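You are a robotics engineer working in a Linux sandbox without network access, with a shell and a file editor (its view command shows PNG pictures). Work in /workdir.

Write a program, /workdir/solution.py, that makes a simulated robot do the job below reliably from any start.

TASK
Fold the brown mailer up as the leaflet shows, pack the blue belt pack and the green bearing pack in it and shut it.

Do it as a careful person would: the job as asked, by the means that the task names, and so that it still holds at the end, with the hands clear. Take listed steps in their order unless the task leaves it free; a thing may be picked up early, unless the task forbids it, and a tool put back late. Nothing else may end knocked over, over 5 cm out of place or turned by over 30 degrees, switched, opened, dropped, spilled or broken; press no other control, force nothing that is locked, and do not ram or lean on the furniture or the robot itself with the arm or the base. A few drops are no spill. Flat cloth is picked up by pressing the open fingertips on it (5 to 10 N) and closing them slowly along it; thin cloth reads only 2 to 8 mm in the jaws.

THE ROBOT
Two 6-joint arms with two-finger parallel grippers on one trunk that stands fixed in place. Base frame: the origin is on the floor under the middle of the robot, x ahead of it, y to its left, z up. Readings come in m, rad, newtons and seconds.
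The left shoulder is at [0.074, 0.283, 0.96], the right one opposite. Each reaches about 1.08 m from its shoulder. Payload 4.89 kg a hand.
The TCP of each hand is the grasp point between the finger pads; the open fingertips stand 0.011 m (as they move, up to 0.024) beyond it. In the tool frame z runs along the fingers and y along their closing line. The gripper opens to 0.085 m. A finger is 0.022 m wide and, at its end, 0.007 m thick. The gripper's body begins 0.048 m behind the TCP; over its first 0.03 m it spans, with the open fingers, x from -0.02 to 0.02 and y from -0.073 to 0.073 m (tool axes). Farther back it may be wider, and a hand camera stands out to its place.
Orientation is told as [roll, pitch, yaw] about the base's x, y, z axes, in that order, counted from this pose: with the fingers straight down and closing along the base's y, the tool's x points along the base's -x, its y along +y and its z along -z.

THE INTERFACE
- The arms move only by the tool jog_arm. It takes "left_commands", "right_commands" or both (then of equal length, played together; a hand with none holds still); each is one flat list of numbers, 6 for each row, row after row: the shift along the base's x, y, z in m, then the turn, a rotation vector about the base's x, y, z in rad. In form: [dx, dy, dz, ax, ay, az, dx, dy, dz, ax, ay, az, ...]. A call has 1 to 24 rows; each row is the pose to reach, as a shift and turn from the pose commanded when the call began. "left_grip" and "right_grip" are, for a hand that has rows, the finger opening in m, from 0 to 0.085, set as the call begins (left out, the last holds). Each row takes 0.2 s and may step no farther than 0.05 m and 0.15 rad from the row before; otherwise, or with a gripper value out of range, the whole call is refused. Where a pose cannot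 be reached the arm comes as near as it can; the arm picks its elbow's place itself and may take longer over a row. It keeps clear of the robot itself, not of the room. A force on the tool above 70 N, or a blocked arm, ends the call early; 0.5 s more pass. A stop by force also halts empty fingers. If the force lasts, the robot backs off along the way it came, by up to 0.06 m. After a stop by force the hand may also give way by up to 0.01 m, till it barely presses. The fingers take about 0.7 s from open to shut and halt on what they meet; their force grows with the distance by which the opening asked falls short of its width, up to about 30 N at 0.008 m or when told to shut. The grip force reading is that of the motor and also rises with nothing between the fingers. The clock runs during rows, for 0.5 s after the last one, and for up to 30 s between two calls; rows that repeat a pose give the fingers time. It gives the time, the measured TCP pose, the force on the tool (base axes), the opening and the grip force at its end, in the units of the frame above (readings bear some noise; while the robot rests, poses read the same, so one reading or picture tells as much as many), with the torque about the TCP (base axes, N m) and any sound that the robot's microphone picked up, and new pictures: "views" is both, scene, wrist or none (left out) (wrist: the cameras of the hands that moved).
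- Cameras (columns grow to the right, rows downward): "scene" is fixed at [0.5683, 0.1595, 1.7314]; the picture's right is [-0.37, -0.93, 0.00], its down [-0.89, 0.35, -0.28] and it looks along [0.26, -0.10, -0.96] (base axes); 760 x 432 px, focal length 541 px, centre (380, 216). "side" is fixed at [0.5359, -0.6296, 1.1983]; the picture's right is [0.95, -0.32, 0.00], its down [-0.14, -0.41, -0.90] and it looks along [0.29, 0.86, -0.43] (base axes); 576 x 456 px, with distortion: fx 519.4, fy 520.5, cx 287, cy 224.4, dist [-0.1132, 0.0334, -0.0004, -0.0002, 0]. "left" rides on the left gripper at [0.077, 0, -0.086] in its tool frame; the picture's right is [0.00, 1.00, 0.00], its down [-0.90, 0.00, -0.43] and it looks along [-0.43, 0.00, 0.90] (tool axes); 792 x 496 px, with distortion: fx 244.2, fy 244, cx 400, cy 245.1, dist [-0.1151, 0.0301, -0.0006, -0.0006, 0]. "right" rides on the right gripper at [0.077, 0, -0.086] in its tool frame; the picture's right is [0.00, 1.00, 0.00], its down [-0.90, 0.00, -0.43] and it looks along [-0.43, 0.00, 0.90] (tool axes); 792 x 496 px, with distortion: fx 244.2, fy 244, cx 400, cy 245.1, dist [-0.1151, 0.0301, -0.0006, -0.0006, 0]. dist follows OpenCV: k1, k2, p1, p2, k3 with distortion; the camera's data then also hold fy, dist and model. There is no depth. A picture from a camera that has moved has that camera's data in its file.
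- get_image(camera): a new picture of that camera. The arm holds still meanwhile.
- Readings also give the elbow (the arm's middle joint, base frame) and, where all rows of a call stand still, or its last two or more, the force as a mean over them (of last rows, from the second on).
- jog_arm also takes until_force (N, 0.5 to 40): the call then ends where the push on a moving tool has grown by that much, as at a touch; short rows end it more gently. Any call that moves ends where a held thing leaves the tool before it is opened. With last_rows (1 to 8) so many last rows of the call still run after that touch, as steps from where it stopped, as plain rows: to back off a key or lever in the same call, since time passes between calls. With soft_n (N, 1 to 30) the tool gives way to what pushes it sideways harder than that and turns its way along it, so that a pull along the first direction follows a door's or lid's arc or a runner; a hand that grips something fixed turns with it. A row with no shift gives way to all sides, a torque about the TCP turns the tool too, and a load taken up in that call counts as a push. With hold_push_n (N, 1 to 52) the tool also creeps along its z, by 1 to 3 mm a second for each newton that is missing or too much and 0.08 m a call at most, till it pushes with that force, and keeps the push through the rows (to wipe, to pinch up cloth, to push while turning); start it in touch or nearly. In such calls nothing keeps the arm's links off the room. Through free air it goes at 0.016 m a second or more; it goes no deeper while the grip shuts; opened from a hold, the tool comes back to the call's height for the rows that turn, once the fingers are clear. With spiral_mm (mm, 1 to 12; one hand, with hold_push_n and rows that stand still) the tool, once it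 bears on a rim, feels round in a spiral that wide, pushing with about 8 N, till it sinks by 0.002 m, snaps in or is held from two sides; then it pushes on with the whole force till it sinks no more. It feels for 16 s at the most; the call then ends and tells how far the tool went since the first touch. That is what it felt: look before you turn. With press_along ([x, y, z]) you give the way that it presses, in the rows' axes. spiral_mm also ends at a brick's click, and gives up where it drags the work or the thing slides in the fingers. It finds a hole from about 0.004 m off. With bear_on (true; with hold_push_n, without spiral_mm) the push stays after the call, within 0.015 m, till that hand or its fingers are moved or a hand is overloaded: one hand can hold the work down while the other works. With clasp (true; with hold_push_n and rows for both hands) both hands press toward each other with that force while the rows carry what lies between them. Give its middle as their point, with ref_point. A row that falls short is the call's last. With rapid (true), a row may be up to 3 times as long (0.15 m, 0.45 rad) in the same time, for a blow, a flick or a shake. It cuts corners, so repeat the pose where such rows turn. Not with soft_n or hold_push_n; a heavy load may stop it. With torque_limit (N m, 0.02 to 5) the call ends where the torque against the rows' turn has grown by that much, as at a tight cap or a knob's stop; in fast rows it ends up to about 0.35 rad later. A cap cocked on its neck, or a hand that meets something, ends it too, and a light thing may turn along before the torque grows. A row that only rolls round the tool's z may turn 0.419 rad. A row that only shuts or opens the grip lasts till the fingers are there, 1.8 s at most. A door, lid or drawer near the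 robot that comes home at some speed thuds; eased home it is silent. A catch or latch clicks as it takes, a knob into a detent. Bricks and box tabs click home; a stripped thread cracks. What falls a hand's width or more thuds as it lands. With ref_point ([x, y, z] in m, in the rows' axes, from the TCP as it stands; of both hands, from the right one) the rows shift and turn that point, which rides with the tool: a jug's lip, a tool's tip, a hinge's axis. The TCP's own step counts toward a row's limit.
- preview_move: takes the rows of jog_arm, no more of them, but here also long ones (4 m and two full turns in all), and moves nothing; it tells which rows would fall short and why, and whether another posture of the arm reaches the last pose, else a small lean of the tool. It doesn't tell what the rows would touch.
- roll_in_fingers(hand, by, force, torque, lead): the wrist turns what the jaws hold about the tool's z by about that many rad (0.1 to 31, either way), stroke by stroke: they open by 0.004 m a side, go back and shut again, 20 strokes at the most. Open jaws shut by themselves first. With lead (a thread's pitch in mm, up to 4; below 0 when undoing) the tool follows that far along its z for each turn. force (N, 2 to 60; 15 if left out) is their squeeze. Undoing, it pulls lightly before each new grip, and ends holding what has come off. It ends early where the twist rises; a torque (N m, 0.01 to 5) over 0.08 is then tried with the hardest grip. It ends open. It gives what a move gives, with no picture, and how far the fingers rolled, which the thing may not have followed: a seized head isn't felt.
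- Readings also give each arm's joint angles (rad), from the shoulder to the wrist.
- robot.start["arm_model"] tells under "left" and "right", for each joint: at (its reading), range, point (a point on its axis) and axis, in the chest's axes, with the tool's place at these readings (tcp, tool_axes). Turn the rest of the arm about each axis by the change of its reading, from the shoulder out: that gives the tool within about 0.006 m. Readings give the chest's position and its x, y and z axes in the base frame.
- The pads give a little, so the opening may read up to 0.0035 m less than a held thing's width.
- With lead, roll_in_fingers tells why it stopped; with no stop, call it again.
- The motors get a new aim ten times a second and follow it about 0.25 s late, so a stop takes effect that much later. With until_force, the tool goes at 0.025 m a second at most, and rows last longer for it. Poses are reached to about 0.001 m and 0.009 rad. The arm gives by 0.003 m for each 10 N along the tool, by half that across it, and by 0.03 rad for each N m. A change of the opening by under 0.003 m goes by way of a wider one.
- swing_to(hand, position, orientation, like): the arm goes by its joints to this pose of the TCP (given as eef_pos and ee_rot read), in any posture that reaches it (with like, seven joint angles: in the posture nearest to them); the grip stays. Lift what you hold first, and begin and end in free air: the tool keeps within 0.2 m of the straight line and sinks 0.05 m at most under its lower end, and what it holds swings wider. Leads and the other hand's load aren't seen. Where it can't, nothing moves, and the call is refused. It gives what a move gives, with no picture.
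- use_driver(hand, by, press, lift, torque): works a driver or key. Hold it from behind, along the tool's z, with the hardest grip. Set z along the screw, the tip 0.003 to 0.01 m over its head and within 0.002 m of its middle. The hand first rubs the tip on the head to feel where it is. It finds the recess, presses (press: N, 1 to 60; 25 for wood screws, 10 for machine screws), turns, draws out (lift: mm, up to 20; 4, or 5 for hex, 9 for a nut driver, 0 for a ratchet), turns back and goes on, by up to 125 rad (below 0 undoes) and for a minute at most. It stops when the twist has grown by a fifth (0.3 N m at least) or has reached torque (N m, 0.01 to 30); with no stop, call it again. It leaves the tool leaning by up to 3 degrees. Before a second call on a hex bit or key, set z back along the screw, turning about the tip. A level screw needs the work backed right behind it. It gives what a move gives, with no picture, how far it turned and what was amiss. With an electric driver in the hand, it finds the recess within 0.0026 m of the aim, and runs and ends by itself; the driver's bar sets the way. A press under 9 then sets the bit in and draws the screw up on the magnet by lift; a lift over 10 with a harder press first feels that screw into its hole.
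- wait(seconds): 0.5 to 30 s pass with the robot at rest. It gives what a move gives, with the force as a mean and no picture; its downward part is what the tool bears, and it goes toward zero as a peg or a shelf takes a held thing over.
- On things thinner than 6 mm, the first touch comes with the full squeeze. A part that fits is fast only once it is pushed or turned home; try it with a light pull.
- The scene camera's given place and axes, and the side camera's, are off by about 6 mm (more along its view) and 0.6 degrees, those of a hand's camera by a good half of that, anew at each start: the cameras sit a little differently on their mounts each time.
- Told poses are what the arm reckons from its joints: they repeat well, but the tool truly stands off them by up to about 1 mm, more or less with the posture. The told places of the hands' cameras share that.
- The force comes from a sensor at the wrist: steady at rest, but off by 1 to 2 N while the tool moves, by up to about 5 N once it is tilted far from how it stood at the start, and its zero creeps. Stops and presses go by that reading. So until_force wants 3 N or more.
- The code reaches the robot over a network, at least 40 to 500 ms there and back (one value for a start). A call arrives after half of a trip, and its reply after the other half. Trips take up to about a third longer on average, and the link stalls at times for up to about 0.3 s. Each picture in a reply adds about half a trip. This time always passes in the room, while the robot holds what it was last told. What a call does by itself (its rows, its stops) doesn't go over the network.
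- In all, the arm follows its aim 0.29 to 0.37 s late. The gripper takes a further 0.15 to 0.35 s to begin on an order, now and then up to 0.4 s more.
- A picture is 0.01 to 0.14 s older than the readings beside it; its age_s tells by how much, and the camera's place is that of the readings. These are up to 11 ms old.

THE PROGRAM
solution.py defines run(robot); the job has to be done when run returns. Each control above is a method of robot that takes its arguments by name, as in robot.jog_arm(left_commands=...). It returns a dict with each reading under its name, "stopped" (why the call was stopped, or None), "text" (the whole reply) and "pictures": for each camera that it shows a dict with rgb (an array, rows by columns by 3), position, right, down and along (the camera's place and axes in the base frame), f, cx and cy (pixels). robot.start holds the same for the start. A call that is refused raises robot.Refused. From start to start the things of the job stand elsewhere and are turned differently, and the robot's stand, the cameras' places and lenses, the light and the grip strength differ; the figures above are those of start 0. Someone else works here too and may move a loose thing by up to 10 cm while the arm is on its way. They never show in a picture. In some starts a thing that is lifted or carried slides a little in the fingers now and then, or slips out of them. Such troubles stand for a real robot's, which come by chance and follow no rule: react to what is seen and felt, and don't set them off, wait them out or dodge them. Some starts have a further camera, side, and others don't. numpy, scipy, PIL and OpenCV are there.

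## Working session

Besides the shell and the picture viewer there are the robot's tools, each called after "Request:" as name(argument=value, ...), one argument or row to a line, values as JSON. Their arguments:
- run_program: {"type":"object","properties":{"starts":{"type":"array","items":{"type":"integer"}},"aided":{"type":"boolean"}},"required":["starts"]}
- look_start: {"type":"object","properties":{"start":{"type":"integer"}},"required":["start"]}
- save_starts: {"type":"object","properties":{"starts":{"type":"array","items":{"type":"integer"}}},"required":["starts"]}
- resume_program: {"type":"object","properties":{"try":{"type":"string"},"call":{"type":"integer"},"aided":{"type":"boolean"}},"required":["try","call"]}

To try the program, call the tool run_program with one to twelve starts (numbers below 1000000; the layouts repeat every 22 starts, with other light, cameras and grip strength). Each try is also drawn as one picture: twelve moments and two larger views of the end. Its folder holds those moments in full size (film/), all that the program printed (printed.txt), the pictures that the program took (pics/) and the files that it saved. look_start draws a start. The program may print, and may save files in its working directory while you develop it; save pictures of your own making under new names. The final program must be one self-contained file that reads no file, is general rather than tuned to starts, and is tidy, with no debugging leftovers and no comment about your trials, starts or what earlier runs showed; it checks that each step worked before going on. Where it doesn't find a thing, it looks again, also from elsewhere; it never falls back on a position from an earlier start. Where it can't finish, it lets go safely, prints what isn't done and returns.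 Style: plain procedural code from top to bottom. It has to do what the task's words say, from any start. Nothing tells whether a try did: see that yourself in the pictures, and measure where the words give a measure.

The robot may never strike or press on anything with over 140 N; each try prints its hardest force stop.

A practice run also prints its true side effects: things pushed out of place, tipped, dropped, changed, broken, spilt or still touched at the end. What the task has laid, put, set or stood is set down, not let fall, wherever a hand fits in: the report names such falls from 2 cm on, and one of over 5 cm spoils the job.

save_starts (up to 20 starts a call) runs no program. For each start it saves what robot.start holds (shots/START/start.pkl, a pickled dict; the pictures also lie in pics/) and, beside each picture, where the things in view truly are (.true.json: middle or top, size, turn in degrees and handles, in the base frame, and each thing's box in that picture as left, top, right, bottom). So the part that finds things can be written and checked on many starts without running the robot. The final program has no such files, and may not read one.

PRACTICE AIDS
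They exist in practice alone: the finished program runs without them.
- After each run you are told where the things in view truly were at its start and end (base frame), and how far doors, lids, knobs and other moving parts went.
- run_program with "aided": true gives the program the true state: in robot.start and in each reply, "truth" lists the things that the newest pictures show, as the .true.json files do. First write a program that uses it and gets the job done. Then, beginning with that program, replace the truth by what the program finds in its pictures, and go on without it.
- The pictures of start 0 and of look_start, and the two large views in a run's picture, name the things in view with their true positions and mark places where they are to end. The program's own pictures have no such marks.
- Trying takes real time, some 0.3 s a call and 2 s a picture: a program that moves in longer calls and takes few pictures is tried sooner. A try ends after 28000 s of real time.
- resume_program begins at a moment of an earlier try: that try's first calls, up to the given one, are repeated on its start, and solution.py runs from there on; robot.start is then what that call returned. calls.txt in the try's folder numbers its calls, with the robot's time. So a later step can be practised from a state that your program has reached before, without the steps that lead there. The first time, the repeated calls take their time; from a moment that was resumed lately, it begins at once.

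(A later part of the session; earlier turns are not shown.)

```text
truly, at the end (base frame, m): brown mailer middle [0.676, 0.113, 0.741], turned -89.0 degrees; blue belt pack middle [0.706, 0.116, 0.751], turned -89.0 degrees; brown mailer inside top [0.68, 0.113, 0.743], turned -89.0 degrees; green bearing pack middle [0.658, 0.115, 0.751], turned 91.0 degrees; brown mailer right wall top middle [0.678, 0.023, 0.799], turned to 92.4 degrees (shut 90.0, open 0.0); brown mailer left wall top middle [0.675, 0.203, 0.799], turned to 92.3 degrees (shut 90.0, open 0.0); brown mailer right outer wall middle [0.678, 0.019, 0.771], turned to 89.5 degrees (shut 90.0, open 0.0); brown mailer left outer wall middle [0.675, 0.207, 0.771], turned to 89.5 degrees (shut 90.0, open 0.0); brown mailer right lid wing middle [0.678, 0.031, 0.776], turned to 90.4 degrees (shut 90.0, open 0.0); brown mailer right inner wall middle [0.678, 0.027, 0.771], turned to 86.9 degrees (shut 90.0, open 0.0); brown mailer left lid wing middle [0.675, 0.195, 0.776], turned to 89.5 degrees (shut 90.0, open 0.0); brown mailer right front ear middle [0.645, 0.022, 0.77], turned to 89.5 degrees (shut 90.0, open 0.0); brown mailer left inner wall middle [0.675, 0.199, 0.771], turned to 87.0 degrees (shut 90.0, open 0.0); brown mailer right back ear middle [0.709, 0.023, 0.769], turned to 89.5 degrees (shut 90.0, open 0.0); brown mailer left back ear middle [0.706, 0.204, 0.769], turned to 89.5 degrees (shut 90.0, open 0.0); brown mailer left front ear middle [0.643, 0.203, 0.77], turned to 89.5 degrees (shut 90.0, open 0.0)
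truly, parts that move: brown mailer right inner wall turns from 90 (shut) to 0 (open) degrees: 0 at the start, 0 to 109.4 on the way, 86.9 at the end; brown mailer right wall top turns from 90 (shut) to 0 (open) degrees: 0 at the start, 0 to 99.3 on the way, 92.4 at the end; brown mailer right front ear turns from 90 (shut) to 0 (open) degrees: -0 at the start, -27.1 to 155.3 on the way, 89.5 at the end; brown mailer right outer wall turns from 90 (shut) to 0 (open) degrees: -0 at the start, -0 to 90.4 on the way, 89.5 at the end; brown mailer right back ear turns from 90 (shut) to 0 (open) degrees: 0 at the start, -17.6 to 161.5 on the way, 89.5 at the end; brown mailer left inner wall turns from 90 (shut) to 0 (open) degrees: 0 at the start, 0 to 108.8 on the way, 87 at the end; brown mailer left wall top turns from 90 (shut) to 0 (open) degrees: 0 at the start, 0 to 98.9 on the way, 92.3 at the end; brown mailer left front ear turns from 90 (shut) to 0 (open) degrees: -0 at the start, -27.1 to 158.8 on the way, 89.5 at the end
The mailer is folded, packed and shut.

start 118: the program ran to its end; ended at 487 s after 248 calls; force stops 0; side effects: none; picture: runs/052_start118/film.png
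truly, at the start (base frame, m): brown mailer middle [0.727, 0.124, 0.741], turned -66.0 degrees; blue belt pack middle [0.843, 0.401, 0.748], turned 65.0 degrees; brown mailer inside top [0.731, 0.125, 0.743], turned -66.0 degrees; green bearing pack middle [0.976, 0.019, 0.748], turned -65.0 degrees; brown mailer right front ear middle [0.696, -0.015, 0.741], turned to -0.0 degrees (shut 90.0, open 0.0); brown mailer left inner wall middle [0.652, 0.295, 0.741], turned to 0.0 degrees (shut 90.0, open 0.0); brown mailer left wall top middle [0.665, 0.266, 0.741], turned to 0.0 degrees (shut 90.0, open 0.0); brown mailer front wall middle [0.649, 0.09, 0.741], turned to 0.0 degrees (shut 90.0, open 0.0); brown mailer left outer wall middle [0.678, 0.236, 0.741], turned to -0.0 degrees (shut 90.0, open 0.0); brown mailer right wall top middle [0.789, -0.018, 0.741], turned to 0.0 degrees (shut 90.0, open 0.0); brown mailer right inner wall middle [0.802, -0.047, 0.741], turned to 0.0 degrees (shut 90.0, open 0.0); green cloth middle [0.738, -0.349, 0.755], its own corners [[0.784, -0.305, 0.741], [0.672, -0.336, 0.741], [0.655, -0.407, 0.741], [0.863, -0.376, 0.741]], 30% lying open; brown mailer right outer wall middle [0.776, 0.011, 0.741], turned to -0.0 degrees (shut 90.0, open 0.0); brown mailer left front ear middle [0.604, 0.195, 0.741], turned to -0.0 degrees (shut 90.0, open 0.0); brown mailer left back ear middle [0.758, 0.263, 0.741], turned to 0.0 degrees (shut 90.0, open 0.0); brown mailer left lid wing middle [0.842, 0.286, 0.741], turned to 0.0 degrees (shut 90.0, open 0.0)
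truly, at the end (base frame, m): brown mailer middle [0.684, 0.166, 0.741], turned -89.0 degrees; blue belt pack middle [0.713, 0.169, 0.751], turned 91.0 degrees; brown mailer inside top [0.688, 0.166, 0.743], turned -89.0 degrees; green bearing pack middle [0.663, 0.164, 0.751], turned -89.0 degrees; brown mailer left wall top middle [0.681, 0.256, 0.799], turned to 92.0 degrees (shut 90.0, open 0.0); brown mailer right wall top middle [0.686, 0.076, 0.799], turned to 92.8 degrees (shut 90.0, open 0.0); brown mailer left outer wall middle [0.681, 0.26, 0.771], turned to 89.5 degrees (shut 90.0, open 0.0); brown mailer right outer wall middle [0.686, 0.073, 0.771], turned to 89.5 degrees (shut 90.0, open 0.0); brown mailer left lid wing middle [0.682, 0.248, 0.776], turned to 91.0 degrees (shut 90.0, open 0.0); brown mailer left inner wall middle [0.681, 0.253, 0.771], turned to 87.3 degrees (shut 90.0, open 0.0); brown mailer right lid wing middle [0.686, 0.085, 0.776], turned to 90.7 degrees (shut 90.0, open 0.0); brown mailer left front ear middle [0.647, 0.255, 0.771], turned to 89.5 degrees (shut 90.0, open 0.0); brown mailer left back ear middle [0.712, 0.257, 0.769], turned to 89.5 degrees (shut 90.0, open 0.0); brown mailer right inner wall middle [0.686, 0.08, 0.771], turned to 86.5 degrees (shut 90.0, open 0.0); brown mailer right front ear middle [0.652, 0.075, 0.771], turned to 89.5 degrees (shut 90.0, open 0.0); brown mailer right back ear middle [0.717, 0.077, 0.769], turned to 89.5 degrees (shut 90.0, open 0.0)
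truly, parts that move: brown mailer right front ear turns from 90 (shut) to 0 (open) degrees: -0 at the start, -24.8 to 153.8 on the way, 89.5 at the end; brown mailer left inner wall turns from 90 (shut) to 0 (open) degrees: 0 at the start, 0 to 109.6 on the way, 87.3 at the end; brown mailer left wall top turns from 90 (shut) to 0 (open) degrees: 0 at the start, 0 to 96.9 on the way, 92 at the end; brown mailer front wall turns from 90 (shut) to 0 (open) degrees: 0 at the start, -1.1 to 144.4 on the way, 85.3 at the end; brown mailer left outer wall turns from 90 (shut) to 0 (open) degrees: -0 at the start, -0 to 90.4 on the way, 89.5 at the end; brown mailer right wall top turns from 90 (shut) to 0 (open) degrees: 0 at the start, 0 to 97.3 on the way, 92.8 at the end; brown mailer right inner wall turns from 90 (shut) to 0 (open) degrees: 0 at the start, 0 to 109.1 on the way, 86.5 at the end; brown mailer right outer wall turns from 90 (shut) to 0 (open) degrees: -0 at the start, -0 to 90.4 on the way, 89.5 at the end
The mailer is folded, packed and shut.

start 119: the program ran to its end; ended at 693 s after 292 calls; force stops 0; side effects: none; picture: runs/052_start119/film.png
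truly, at the start (base frame, m): brown mailer middle [0.621, 0.149, 0.741], turned 31.0 degrees; blue belt pack middle [0.287, 0.276, 0.748], turned -105.0 degrees; brown mailer inside top [0.619, 0.152, 0.743], turned 31.0 degrees; green bearing pack middle [0.871, 0.414, 0.748], turned -163.0 degrees; mailer leaflet middle [0.58, 0.52, 0.883], turned 0.0 degrees; brown mailer tuck flap middle [0.493, 0.363, 0.741], turned to -0.0 degrees (shut 90.0, open 0.0); brown mailer lid middle [0.534, 0.294, 0.741], turned to -0.0 degrees (shut 90.0, open 0.0); brown mailer right lid wing middle [0.622, 0.348, 0.741], turned to 0.0 degrees (shut 90.0, open 0.0); brown mailer left front ear middle [0.566, 0.018, 0.741], turned to -0.0 degrees (shut 90.0, open 0.0); brown mailer left outer wall middle [0.516, 0.086, 0.741], turned to -0.0 degrees (shut 90.0, open 0.0); brown mailer left wall top middle [0.488, 0.069, 0.741], turned to 0.0 degrees (shut 90.0, open 0.0); brown mailer left lid wing middle [0.445, 0.242, 0.741], turned to 0.0 degrees (shut 90.0, open 0.0); brown mailer left inner wall middle [0.461, 0.053, 0.741], turned to 0.0 degrees (shut 90.0, open 0.0); brown mailer front wall middle [0.665, 0.076, 0.741], turned to 0.0 degrees (shut 90.0, open 0.0); brown mailer back wall middle [0.577, 0.222, 0.741], turned to -0.0 degrees (shut 90.0, open 0.0); brown mailer left back ear middle [0.48, 0.162, 0.741], turned to 0.0 degrees (shut 90.0, open 0.0)
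truly, at the end (base frame, m): brown mailer middle [0.616, 0.109, 0.741], turned -88.0 degrees; blue belt pack middle [0.645, 0.112, 0.751], turned -88.0 degrees; brown mailer inside top [0.62, 0.11, 0.743], turned -88.0 degrees; green bearing pack middle [0.592, 0.109, 0.751], turned -89.0 degrees; brown mailer left wall top middle [0.613, 0.2, 0.799], turned to 91.7 degrees (shut 90.0, open 0.0); brown mailer right wall top middle [0.618, 0.019, 0.799], turned to 92.6 degrees (shut 90.0, open 0.0); brown mailer left outer wall middle [0.613, 0.203, 0.771], turned to 89.5 degrees (shut 90.0, open 0.0); brown mailer left lid wing middle [0.614, 0.191, 0.776], turned to 90.7 degrees (shut 90.0, open 0.0); mailer leaflet middle [0.58, 0.52, 0.883], turned 0.0 degrees; brown mailer right outer wall middle [0.618, 0.016, 0.771], turned to 89.5 degrees (shut 90.0, open 0.0); brown mailer left front ear middle [0.581, 0.199, 0.77], turned to 89.5 degrees (shut 90.0, open 0.0); brown mailer right lid wing middle [0.618, 0.028, 0.776], turned to 92.5 degrees (shut 90.0, open 0.0); brown mailer left inner wall middle [0.613, 0.196, 0.771], turned to 87.6 degrees (shut 90.0, open 0.0); brown mailer right front ear middle [0.586, 0.018, 0.77], turned to 89.5 degrees (shut 90.0, open 0.0); brown mailer right inner wall middle [0.618, 0.023, 0.771], turned to 86.7 degrees (shut 90.0, open 0.0); brown mailer left back ear middle [0.644, 0.2, 0.769], turned to 89.5 degrees (shut 90.0, open 0.0)
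truly, parts that move: brown mailer tuck flap turns from 90 (shut) to 0 (open) degrees: -0 at the start, -0 to 118.3 on the way, 88.5 at the end; brown mailer lid turns from 90 (shut) to 0 (open) degrees: -0 at the start, -98.4 to 91.1 on the way, 91.1 at the end; brown mailer right lid wing turns from 90 (shut) to 0 (open) degrees: 0 at the start, 0 to 172 on the way, 92.5 at the end; brown mailer left front ear turns from 90 (shut) to 0 (open) degrees: -0 at the start, -23.8 to 157.4 on the way, 89.5 at the end; brown mailer left outer wall turns from 90 (shut) to 0 (open) degrees: -0 at the start, -0 to 90.4 on the way, 89.5 at the end; brown mailer left wall top turns from 90 (shut) to 0 (open) degrees: 0 at the start, 0 to 94.6 on the way, 91.7 at the end; brown mailer left lid wing turns from 90 (shut) to 0 (open) degrees: 0 at the start, -0.3 to 172 on the way, 90.7 at the end; brown mailer left inner wall turns from 90 (shut) to 0 (open) degrees: 0 at the start, 0 to 108.4 on the way, 87.6 at the end
Not done, the mailer is not packed and shut: the lid's right wing is outside.

start 120: the program ran to its end; ended at 518 s after 247 calls; force stops 0; side effects: none; picture: runs/052_start120/film.png
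truly, at the start (base frame, m): brown mailer middle [0.734, 0.095, 0.741], turned -89.0 degrees; blue belt pack middle [0.884, 0.345, 0.748], turned -12.0 degrees; brown mailer inside top [0.738, 0.095, 0.743], turned -89.0 degrees; green bearing pack middle [0.975, -0.192, 0.748], turned 111.0 degrees; brown mailer right inner wall middle [0.738, -0.092, 0.741], turned to 0.0 degrees (shut 90.0, open 0.0); green cloth middle [0.738, -0.449, 0.755], its own corners [[0.784, -0.405, 0.741], [0.672, -0.436, 0.741], [0.655, -0.507, 0.741], [0.863, -0.476, 0.741]], 30% lying open; brown mailer right wall top middle [0.737, -0.06, 0.741], turned to 0.0 degrees (shut 90.0, open 0.0); purple dusting nozzle middle [0.902, -0.355, 0.779], turned -90.0 degrees; brown mailer left front ear middle [0.648, 0.208, 0.741], turned to -0.0 degrees (shut 90.0, open 0.0); brown mailer right front ear middle [0.653, -0.022, 0.741], turned to -0.0 degrees (shut 90.0, open 0.0); brown mailer right outer wall middle [0.737, -0.028, 0.741], turned to -0.0 degrees (shut 90.0, open 0.0); brown mailer left inner wall middle [0.731, 0.281, 0.741], turned to 0.0 degrees (shut 90.0, open 0.0); brown mailer left wall top middle [0.731, 0.249, 0.741], turned to 0.0 degrees (shut 90.0, open 0.0); white narrow nozzle middle [0.902, -0.445, 0.782], turned -90.0 degrees; brown mailer left outer wall middle [0.732, 0.217, 0.741], turned to -0.0 degrees (shut 90.0, open 0.0); brown mailer right back ear middle [0.821, -0.019, 0.741], turned to 0.0 degrees (shut 90.0, open 0.0)
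truly, at the end (base frame, m): brown mailer middle [0.678, 0.081, 0.741], turned -89.0 degrees; blue belt pack middle [0.707, 0.079, 0.751], turned -89.0 degrees; brown mailer inside top [0.682, 0.081, 0.743], turned -89.0 degrees; green bearing pack middle [0.656, 0.079, 0.751], turned 91.0 degrees; brown mailer left wall top middle [0.676, 0.171, 0.799], turned to 92.3 degrees (shut 90.0, open 0.0); brown mailer right wall top middle [0.68, -0.01, 0.799], turned to 93.0 degrees (shut 90.0, open 0.0); brown mailer left outer wall middle [0.676, 0.174, 0.771], turned to 89.5 degrees (shut 90.0, open 0.0); brown mailer right outer wall middle [0.68, -0.013, 0.771], turned to 89.5 degrees (shut 90.0, open 0.0); brown mailer left lid wing middle [0.677, 0.162, 0.776], turned to 90.4 degrees (shut 90.0, open 0.0); brown mailer left inner wall middle [0.677, 0.167, 0.771], turned to 87.0 degrees (shut 90.0, open 0.0); brown mailer left front ear middle [0.644, 0.17, 0.77], turned to 89.5 degrees (shut 90.0, open 0.0); brown mailer left back ear middle [0.707, 0.171, 0.769], turned to 89.5 degrees (shut 90.0, open 0.0); brown mailer right lid wing middle [0.68, -0.001, 0.776], turned to 91.6 degrees (shut 90.0, open 0.0); brown mailer right inner wall middle [0.68, -0.006, 0.771], turned to 86.3 degrees (shut 90.0, open 0.0); brown mailer right front ear middle [0.648, -0.01, 0.77], turned to 89.5 degrees (shut 90.0, open 0.0); brown mailer right back ear middle [0.711, -0.009, 0.769], turned to 89.5 degrees (shut 90.0, open 0.0)
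truly, parts that move: brown mailer right inner wall turns from 90 (shut) to 0 (open) degrees: 0 at the start, 0 to 109.1 on the way, 86.3 at the end; brown mailer right wall top turns from 90 (shut) to 0 (open) degrees: 0 at the start, 0 to 99.3 on the way, 93 at the end; brown mailer left front ear turns from 90 (shut) to 0 (open) degrees: -0 at the start, -20 to 161.5 on the way, 89.5 at the end; brown mailer right front ear turns from 90 (shut) to 0 (open) degrees: -0 at the start, -20 to 155.5 on the way, 89.5 at the end; brown mailer right outer wall turns from 90 (shut) to 0 (open) degrees: -0 at the start, -0 to 90.4 on the way, 89.5 at the end; brown mailer left inner wall turns from 90 (shut) to 0 (open) degrees: 0 at the start, 0 to 108.9 on the way, 87 at the end; brown mailer left wall top turns from 90 (shut) to 0 (open) degrees: 0 at the start, 0 to 99.2 on the way, 92.3 at the end; brown mailer left outer wall turns from 90 (shut) to 0 (open) degrees: -0 at the start, -0 to 90.4 on the way, 89.5 at the end
The mailer is folded, packed and shut.

start 121: the program ran to its end; ended at 483 s after 256 calls; force stops 0; side effects: none; picture: runs/052_start121/film.png
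truly, at the start (base frame, m): brown mailer middle [0.759, 0.139, 0.741], turned -90.0 degrees; blue belt pack middle [0.844, 0.421, 0.748], turned -76.0 degrees; brown mailer inside top [0.763, 0.139, 0.743], turned -90.0 degrees; green bearing pack middle [0.917, -0.093, 0.748], turned -117.0 degrees; green cloth middle [0.738, -0.349, 0.755], its own corners [[0.784, -0.305, 0.741], [0.672, -0.336, 0.741], [0.655, -0.407, 0.741], [0.863, -0.376, 0.741]], 30% lying open; brown mailer right inner wall middle [0.759, -0.048, 0.741], turned to 0.0 degrees (shut 90.0, open 0.0); brown mailer right wall top middle [0.759, -0.016, 0.741], turned to 0.0 degrees (shut 90.0, open 0.0); purple dusting nozzle middle [0.902, -0.255, 0.779], turned -90.0 degrees; brown mailer right front ear middle [0.675, 0.024, 0.741], turned to -0.0 degrees (shut 90.0, open 0.0); brown mailer right outer wall middle [0.759, 0.016, 0.741], turned to -0.0 degrees (shut 90.0, open 0.0); brown mailer left inner wall middle [0.759, 0.326, 0.741], turned to 0.0 degrees (shut 90.0, open 0.0); brown mailer left front ear middle [0.675, 0.254, 0.741], turned to -0.0 degrees (shut 90.0, open 0.0); white narrow nozzle middle [0.902, -0.345, 0.782], turned -90.0 degrees; brown mailer left wall top middle [0.759, 0.294, 0.741], turned to 0.0 degrees (shut 90.0, open 0.0); brown mailer right back ear middle [0.843, 0.024, 0.741], turned to 0.0 degrees (shut 90.0, open 0.0); brown mailer left outer wall middle [0.759, 0.261, 0.741], turned to -0.0 degrees (shut 90.0, open 0.0)
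truly, at the end (base frame, m): brown mailer middle [0.677, 0.165, 0.741], turned -88.0 degrees; blue belt pack middle [0.706, 0.164, 0.751], turned -89.0 degrees; brown mailer inside top [0.681, 0.165, 0.743], turned -88.0 degrees; green bearing pack middle [0.652, 0.163, 0.751], turned -90.0 degrees; brown mailer left wall top middle [0.674, 0.255, 0.799], turned to 91.7 degrees (shut 90.0, open 0.0); brown mailer right wall top middle [0.679, 0.074, 0.799], turned to 93.2 degrees (shut 90.0, open 0.0); brown mailer left outer wall middle [0.674, 0.258, 0.771], turned to 89.5 degrees (shut 90.0, open 0.0); brown mailer right outer wall middle [0.679, 0.071, 0.771], turned to 89.5 degrees (shut 90.0, open 0.0); brown mailer left lid wing middle [0.675, 0.247, 0.776], turned to 88.9 degrees (shut 90.0, open 0.0); brown mailer left inner wall middle [0.674, 0.251, 0.771], turned to 87.6 degrees (shut 90.0, open 0.0); brown mailer left back ear middle [0.705, 0.255, 0.769], turned to 89.5 degrees (shut 90.0, open 0.0); brown mailer left front ear middle [0.64, 0.254, 0.771], turned to 89.5 degrees (shut 90.0, open 0.0); brown mailer right lid wing middle [0.679, 0.083, 0.776], turned to 90.2 degrees (shut 90.0, open 0.0); brown mailer right inner wall middle [0.679, 0.078, 0.771], turned to 86.1 degrees (shut 90.0, open 0.0); brown mailer right front ear middle [0.645, 0.074, 0.771], turned to 89.5 degrees (shut 90.0, open 0.0); brown mailer right back ear middle [0.71, 0.075, 0.769], turned to 89.5 degrees (shut 90.0, open 0.0)
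truly, parts that move: brown mailer right inner wall turns from 90 (shut) to 0 (open) degrees: 0 at the start, 0 to 109.5 on the way, 86.1 at the end; brown mailer right wall top turns from 90 (shut) to 0 (open) degrees: 0 at the start, 0 to 96.8 on the way, 93.2 at the end; brown mailer right front ear turns from 90 (shut) to 0 (open) degrees: -0 at the start, -20.9 to 154.4 on the way, 89.5 at the end; brown mailer right outer wall turns from 90 (shut) to 0 (open) degrees: -0 at the start, -0 to 90.4 on the way, 89.5 at the end; brown mailer left inner wall turns from 90 (shut) to 0 (open) degrees: 0 at the start, 0 to 109.7 on the way, 87.6 at the end; brown mailer left front ear turns from 90 (shut) to 0 (open) degrees: -0 at the start, -20.9 to 160.5 on the way, 89.5 at the end; brown mailer left wall top turns from 90 (shut) to 0 (open) degrees: 0 at the start, 0 to 94.2 on the way, 91.7 at the end; brown mailer right back ear turns from 90 (shut) to 0 (open) degrees: 0 at the start, -18.4 to 161.5 on the way, 89.5 at the end
The mailer is folded, packed and shut.

start 122: the program ran to its end; ended at 577 s after 265 calls; force stops 0; side effects: none; picture: runs/052_start122/film.png
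truly, at the start (base frame, m): brown mailer middle [0.603, 0.123, 0.741], turned -2.0 degrees; blue belt pack middle [0.333, 0.224, 0.748], turned 170.0 degrees; brown mailer inside top [0.603, 0.127, 0.743], turned -2.0 degrees; green bearing pack middle [0.798, 0.315, 0.748], turned -20.0 degrees; mailer leaflet middle [0.58, 0.52, 0.883], turned 0.0 degrees; brown mailer front wall middle [0.6, 0.038, 0.741], turned to 0.0 degrees (shut 90.0, open 0.0); brown mailer left front ear middle [0.485, 0.044, 0.741], turned to -0.0 degrees (shut 90.0, open 0.0); brown mailer left lid wing middle [0.506, 0.298, 0.741], turned to 0.0 degrees (shut 90.0, open 0.0); brown mailer right front ear middle [0.715, 0.035, 0.741], turned to -0.0 degrees (shut 90.0, open 0.0); brown mailer left back ear middle [0.491, 0.212, 0.741], turned to 0.0 degrees (shut 90.0, open 0.0); brown mailer tuck flap middle [0.612, 0.373, 0.741], turned to -0.0 degrees (shut 90.0, open 0.0); brown mailer left outer wall middle [0.481, 0.128, 0.741], turned to -0.0 degrees (shut 90.0, open 0.0); brown mailer left wall top middle [0.448, 0.129, 0.741], turned to 0.0 degrees (shut 90.0, open 0.0); brown mailer lid middle [0.609, 0.293, 0.741], turned to -0.0 degrees (shut 90.0, open 0.0); brown mailer left inner wall middle [0.417, 0.13, 0.741], turned to 0.0 degrees (shut 90.0, open 0.0); brown mailer right outer wall middle [0.725, 0.119, 0.741], turned to -0.0 degrees (shut 90.0, open 0.0)
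truly, at the end (base frame, m): brown mailer middle [0.617, 0.11, 0.741], turned -89.0 degrees; blue belt pack middle [0.646, 0.11, 0.751], turned 91.0 degrees; brown mailer inside top [0.621, 0.11, 0.743], turned -89.0 degrees; green bearing pack middle [0.596, 0.108, 0.751], turned 91.0 degrees; brown mailer left wall top middle [0.615, 0.2, 0.799], turned to 92.9 degrees (shut 90.0, open 0.0); brown mailer right wall top middle [0.619, 0.02, 0.799], turned to 93.6 degrees (shut 90.0, open 0.0); brown mailer left lid wing middle [0.616, 0.192, 0.776], turned to 89.9 degrees (shut 90.0, open 0.0); brown mailer left outer wall middle [0.615, 0.204, 0.771], turned to 89.5 degrees (shut 90.0, open 0.0); brown mailer left front ear middle [0.582, 0.199, 0.771], turned to 89.5 degrees (shut 90.0, open 0.0); brown mailer right lid wing middle [0.619, 0.028, 0.776], turned to 89.6 degrees (shut 90.0, open 0.0); brown mailer right outer wall middle [0.619, 0.017, 0.771], turned to 89.5 degrees (shut 90.0, open 0.0); mailer leaflet middle [0.58, 0.52, 0.883], turned 0.0 degrees; brown mailer left inner wall middle [0.615, 0.196, 0.771], turned to 86.4 degrees (shut 90.0, open 0.0); brown mailer right front ear middle [0.586, 0.019, 0.771], turned to 89.5 degrees (shut 90.0, open 0.0); brown mailer right inner wall middle [0.619, 0.024, 0.771], turned to 85.7 degrees (shut 90.0, open 0.0); brown mailer left back ear middle [0.646, 0.201, 0.769], turned to 89.5 degrees (shut 90.0, open 0.0)
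truly, parts that move: brown mailer front wall turns from 90 (shut) to 0 (open) degrees: 0 at the start, -1.7 to 144 on the way, 86.1 at the end; brown mailer left front ear turns from 90 (shut) to 0 (open) degrees: -0 at the start, -24.5 to 159.6 on the way, 89.5 at the end; brown mailer left lid wing turns from 90 (shut) to 0 (open) degrees: 0 at the start, 0 to 172 on the way, 89.9 at the end; brown mailer right front ear turns from 90 (shut) to 0 (open) degrees: -0 at the start, -24.5 to 162.9 on the way, 89.5 at the end; brown mailer left back ear turns from 90 (shut) to 0 (open) degrees: 0 at the start, -7.3 to 160.4 on the way, 89.5 at the end; brown mailer tuck flap turns from 90 (shut) to 0 (open) degrees: -0 at the start, -0.5 to 118.1 on the way, 88.5 at the end; brown mailer left outer wall turns from 90 (shut) to 0 (open) degrees: -0 at the start, -0 to 90.4 on the way, 89.5 at the end; brown mailer left wall top turns from 90 (shut) to 0 (open) degrees: 0 at the start, 0 to 98.5 on the way, 92.9 at the end
Not done, the mailer is not packed and shut: the lid's right wing is outside.

start 123: the program ran to its end; ended at 515 s after 247 calls; force stops 0; side effects: none; picture: runs/052_start123/film.png
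truly, at the start (base frame, m): brown mailer middle [0.749, 0.162, 0.741], turned -101.0 degrees; blue belt pack middle [0.938, 0.381, 0.748], turned 65.0 degrees; brown mailer inside top [0.753, 0.162, 0.743], turned -101.0 degrees; green bearing pack middle [0.956, -0.12, 0.748], turned -61.0 degrees; brown mailer left front ear middle [0.689, 0.291, 0.741], turned to -0.0 degrees (shut 90.0, open 0.0); brown mailer front wall middle [0.666, 0.179, 0.741], turned to 0.0 degrees (shut 90.0, open 0.0); brown mailer left wall top middle [0.78, 0.314, 0.741], turned to 0.0 degrees (shut 90.0, open 0.0); brown mailer left outer wall middle [0.773, 0.282, 0.741], turned to -0.0 degrees (shut 90.0, open 0.0); brown mailer left inner wall middle [0.786, 0.345, 0.741], turned to 0.0 degrees (shut 90.0, open 0.0); brown mailer left back ear middle [0.854, 0.258, 0.741], turned to 0.0 degrees (shut 90.0, open 0.0); brown mailer right front ear middle [0.644, 0.066, 0.741], turned to -0.0 degrees (shut 90.0, open 0.0); brown mailer back wall middle [0.833, 0.145, 0.741], turned to -0.0 degrees (shut 90.0, open 0.0); brown mailer right outer wall middle [0.725, 0.042, 0.741], turned to -0.0 degrees (shut 90.0, open 0.0)
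truly, at the end (base frame, m): brown mailer middle [0.681, 0.137, 0.741], turned -88.0 degrees; blue belt pack middle [0.711, 0.137, 0.751], turned 92.0 degrees; brown mailer inside top [0.685, 0.137, 0.743], turned -88.0 degrees; green bearing pack middle [0.662, 0.135, 0.751], turned -88.0 degrees; brown mailer left wall top middle [0.678, 0.227, 0.799], turned to 91.6 degrees (shut 90.0, open 0.0); brown mailer right wall top middle [0.684, 0.047, 0.799], turned to 92.4 degrees (shut 90.0, open 0.0); brown mailer left outer wall middle [0.678, 0.231, 0.771], turned to 89.5 degrees (shut 90.0, open 0.0); brown mailer right outer wall middle [0.684, 0.044, 0.771], turned to 89.5 degrees (shut 90.0, open 0.0); brown mailer left lid wing middle [0.679, 0.219, 0.776], turned to 89.9 degrees (shut 90.0, open 0.0); brown mailer left inner wall middle [0.679, 0.223, 0.771], turned to 87.7 degrees (shut 90.0, open 0.0); brown mailer left back ear middle [0.709, 0.228, 0.769], turned to 89.5 degrees (shut 90.0, open 0.0); brown mailer right lid wing middle [0.684, 0.055, 0.776], turned to 89.8 degrees (shut 90.0, open 0.0); brown mailer left front ear middle [0.644, 0.226, 0.771], turned to 89.5 degrees (shut 90.0, open 0.0); brown mailer right inner wall middle [0.684, 0.051, 0.771], turned to 86.8 degrees (shut 90.0, open 0.0); brown mailer right front ear middle [0.65, 0.046, 0.771], turned to 89.5 degrees (shut 90.0, open 0.0); brown mailer right back ear middle [0.715, 0.048, 0.769], turned to 89.5 degrees (shut 90.0, open 0.0)
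truly, parts that move: brown mailer left front ear turns from 90 (shut) to 0 (open) degrees: -0 at the start, -24.9 to 158.5 on the way, 89.5 at the end; brown mailer front wall turns from 90 (shut) to 0 (open) degrees: 0 at the start, -1 to 144.3 on the way, 84.8 at the end; brown mailer left wall top turns from 90 (shut) to 0 (open) degrees: 0 at the start, 0 to 93.8 on the way, 91.6 at the end; brown mailer left outer wall turns from 90 (shut) to 0 (open) degrees: -0 at the start, -0 to 90.4 on the way, 89.5 at the end; brown mailer left inner wall turns from 90 (shut) to 0 (open) degrees: 0 at the start, 0 to 106 on the way, 87.7 at the end; brown mailer left back ear turns from 90 (shut) to 0 (open) degrees: 0 at the start, -14.5 to 155.7 on the way, 89.5 at the end; brown mailer right front ear turns from 90 (shut) to 0 (open) degrees: -0 at the start, -24.9 to 154 on the way, 89.5 at the end; brown mailer back wall turns from 90 (shut) to 0 (open) degrees: -0 at the start, -0.5 to 142 on the way, 91.3 at the end
The mailer is folded, packed and shut.
```

```bash
cd /workdir; ls n; wc -l n/*.py; cat mk
```

```text
M.py
a_base.py
b_see.py
c_move.py
d_steps.py
dry.py
ed.py
ends.py
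mc.py
t.py
tl.py
tp.py
z_dev.py
    6 n/M.py
   73 n/a_base.py
  366 n/b_see.py
  305 n/c_move.py
  815 n/d_steps.py
   84 n/dry.py
    6 n/ed.py
   12 n/ends.py
   55 n/mc.py
   50 n/t.py
   27 n/tl.py
   31 n/tp.py
   88 n/z_dev.py
 1918 total
#!/usr/bin/env python3
# mk [final] [watch=a,b] [stop=step] [resume=run:step]
import sys,re,os,subprocess
os.chdir('/workdir'); o=dict(a.split('=') if '=' in a else (a,1) for a in sys.argv[1:])
s=''.join(open('n/'+f).read() for f in('a_base.py','b_see.py','c_move.py','d_steps.py'))
if 'final' not in o:
    steps=re.findall(r'^        (\w+)\(\)$',s[s.index('def run('):],re.M); steps.remove('let_go'); res=None
    if 'resume' in o:
        r,st=o['resume'].split(':'); l=[l.split() for l in open('runs/%s/states.txt'%r) if l.split()[0]==st][0]; res=(st,int(l[1]),l[2]); print('resume',r,'call',l[1])
    s+=(open(o['x']).read() if 'x' in o else '')+'\nSTEPNAMES=%r\nWATCH=%r\nSTOP=%r\nRESUME=%r\nAIDED=True\n'%(steps,o.get('watch','').split(','),o.get('stop'),res)+open('n/z_dev.py').read()
open('solution.py','w').write(s); subprocess.run('python3 -m py_compile solution.py; python3 w/chk.py solution.py',shell=True)
```

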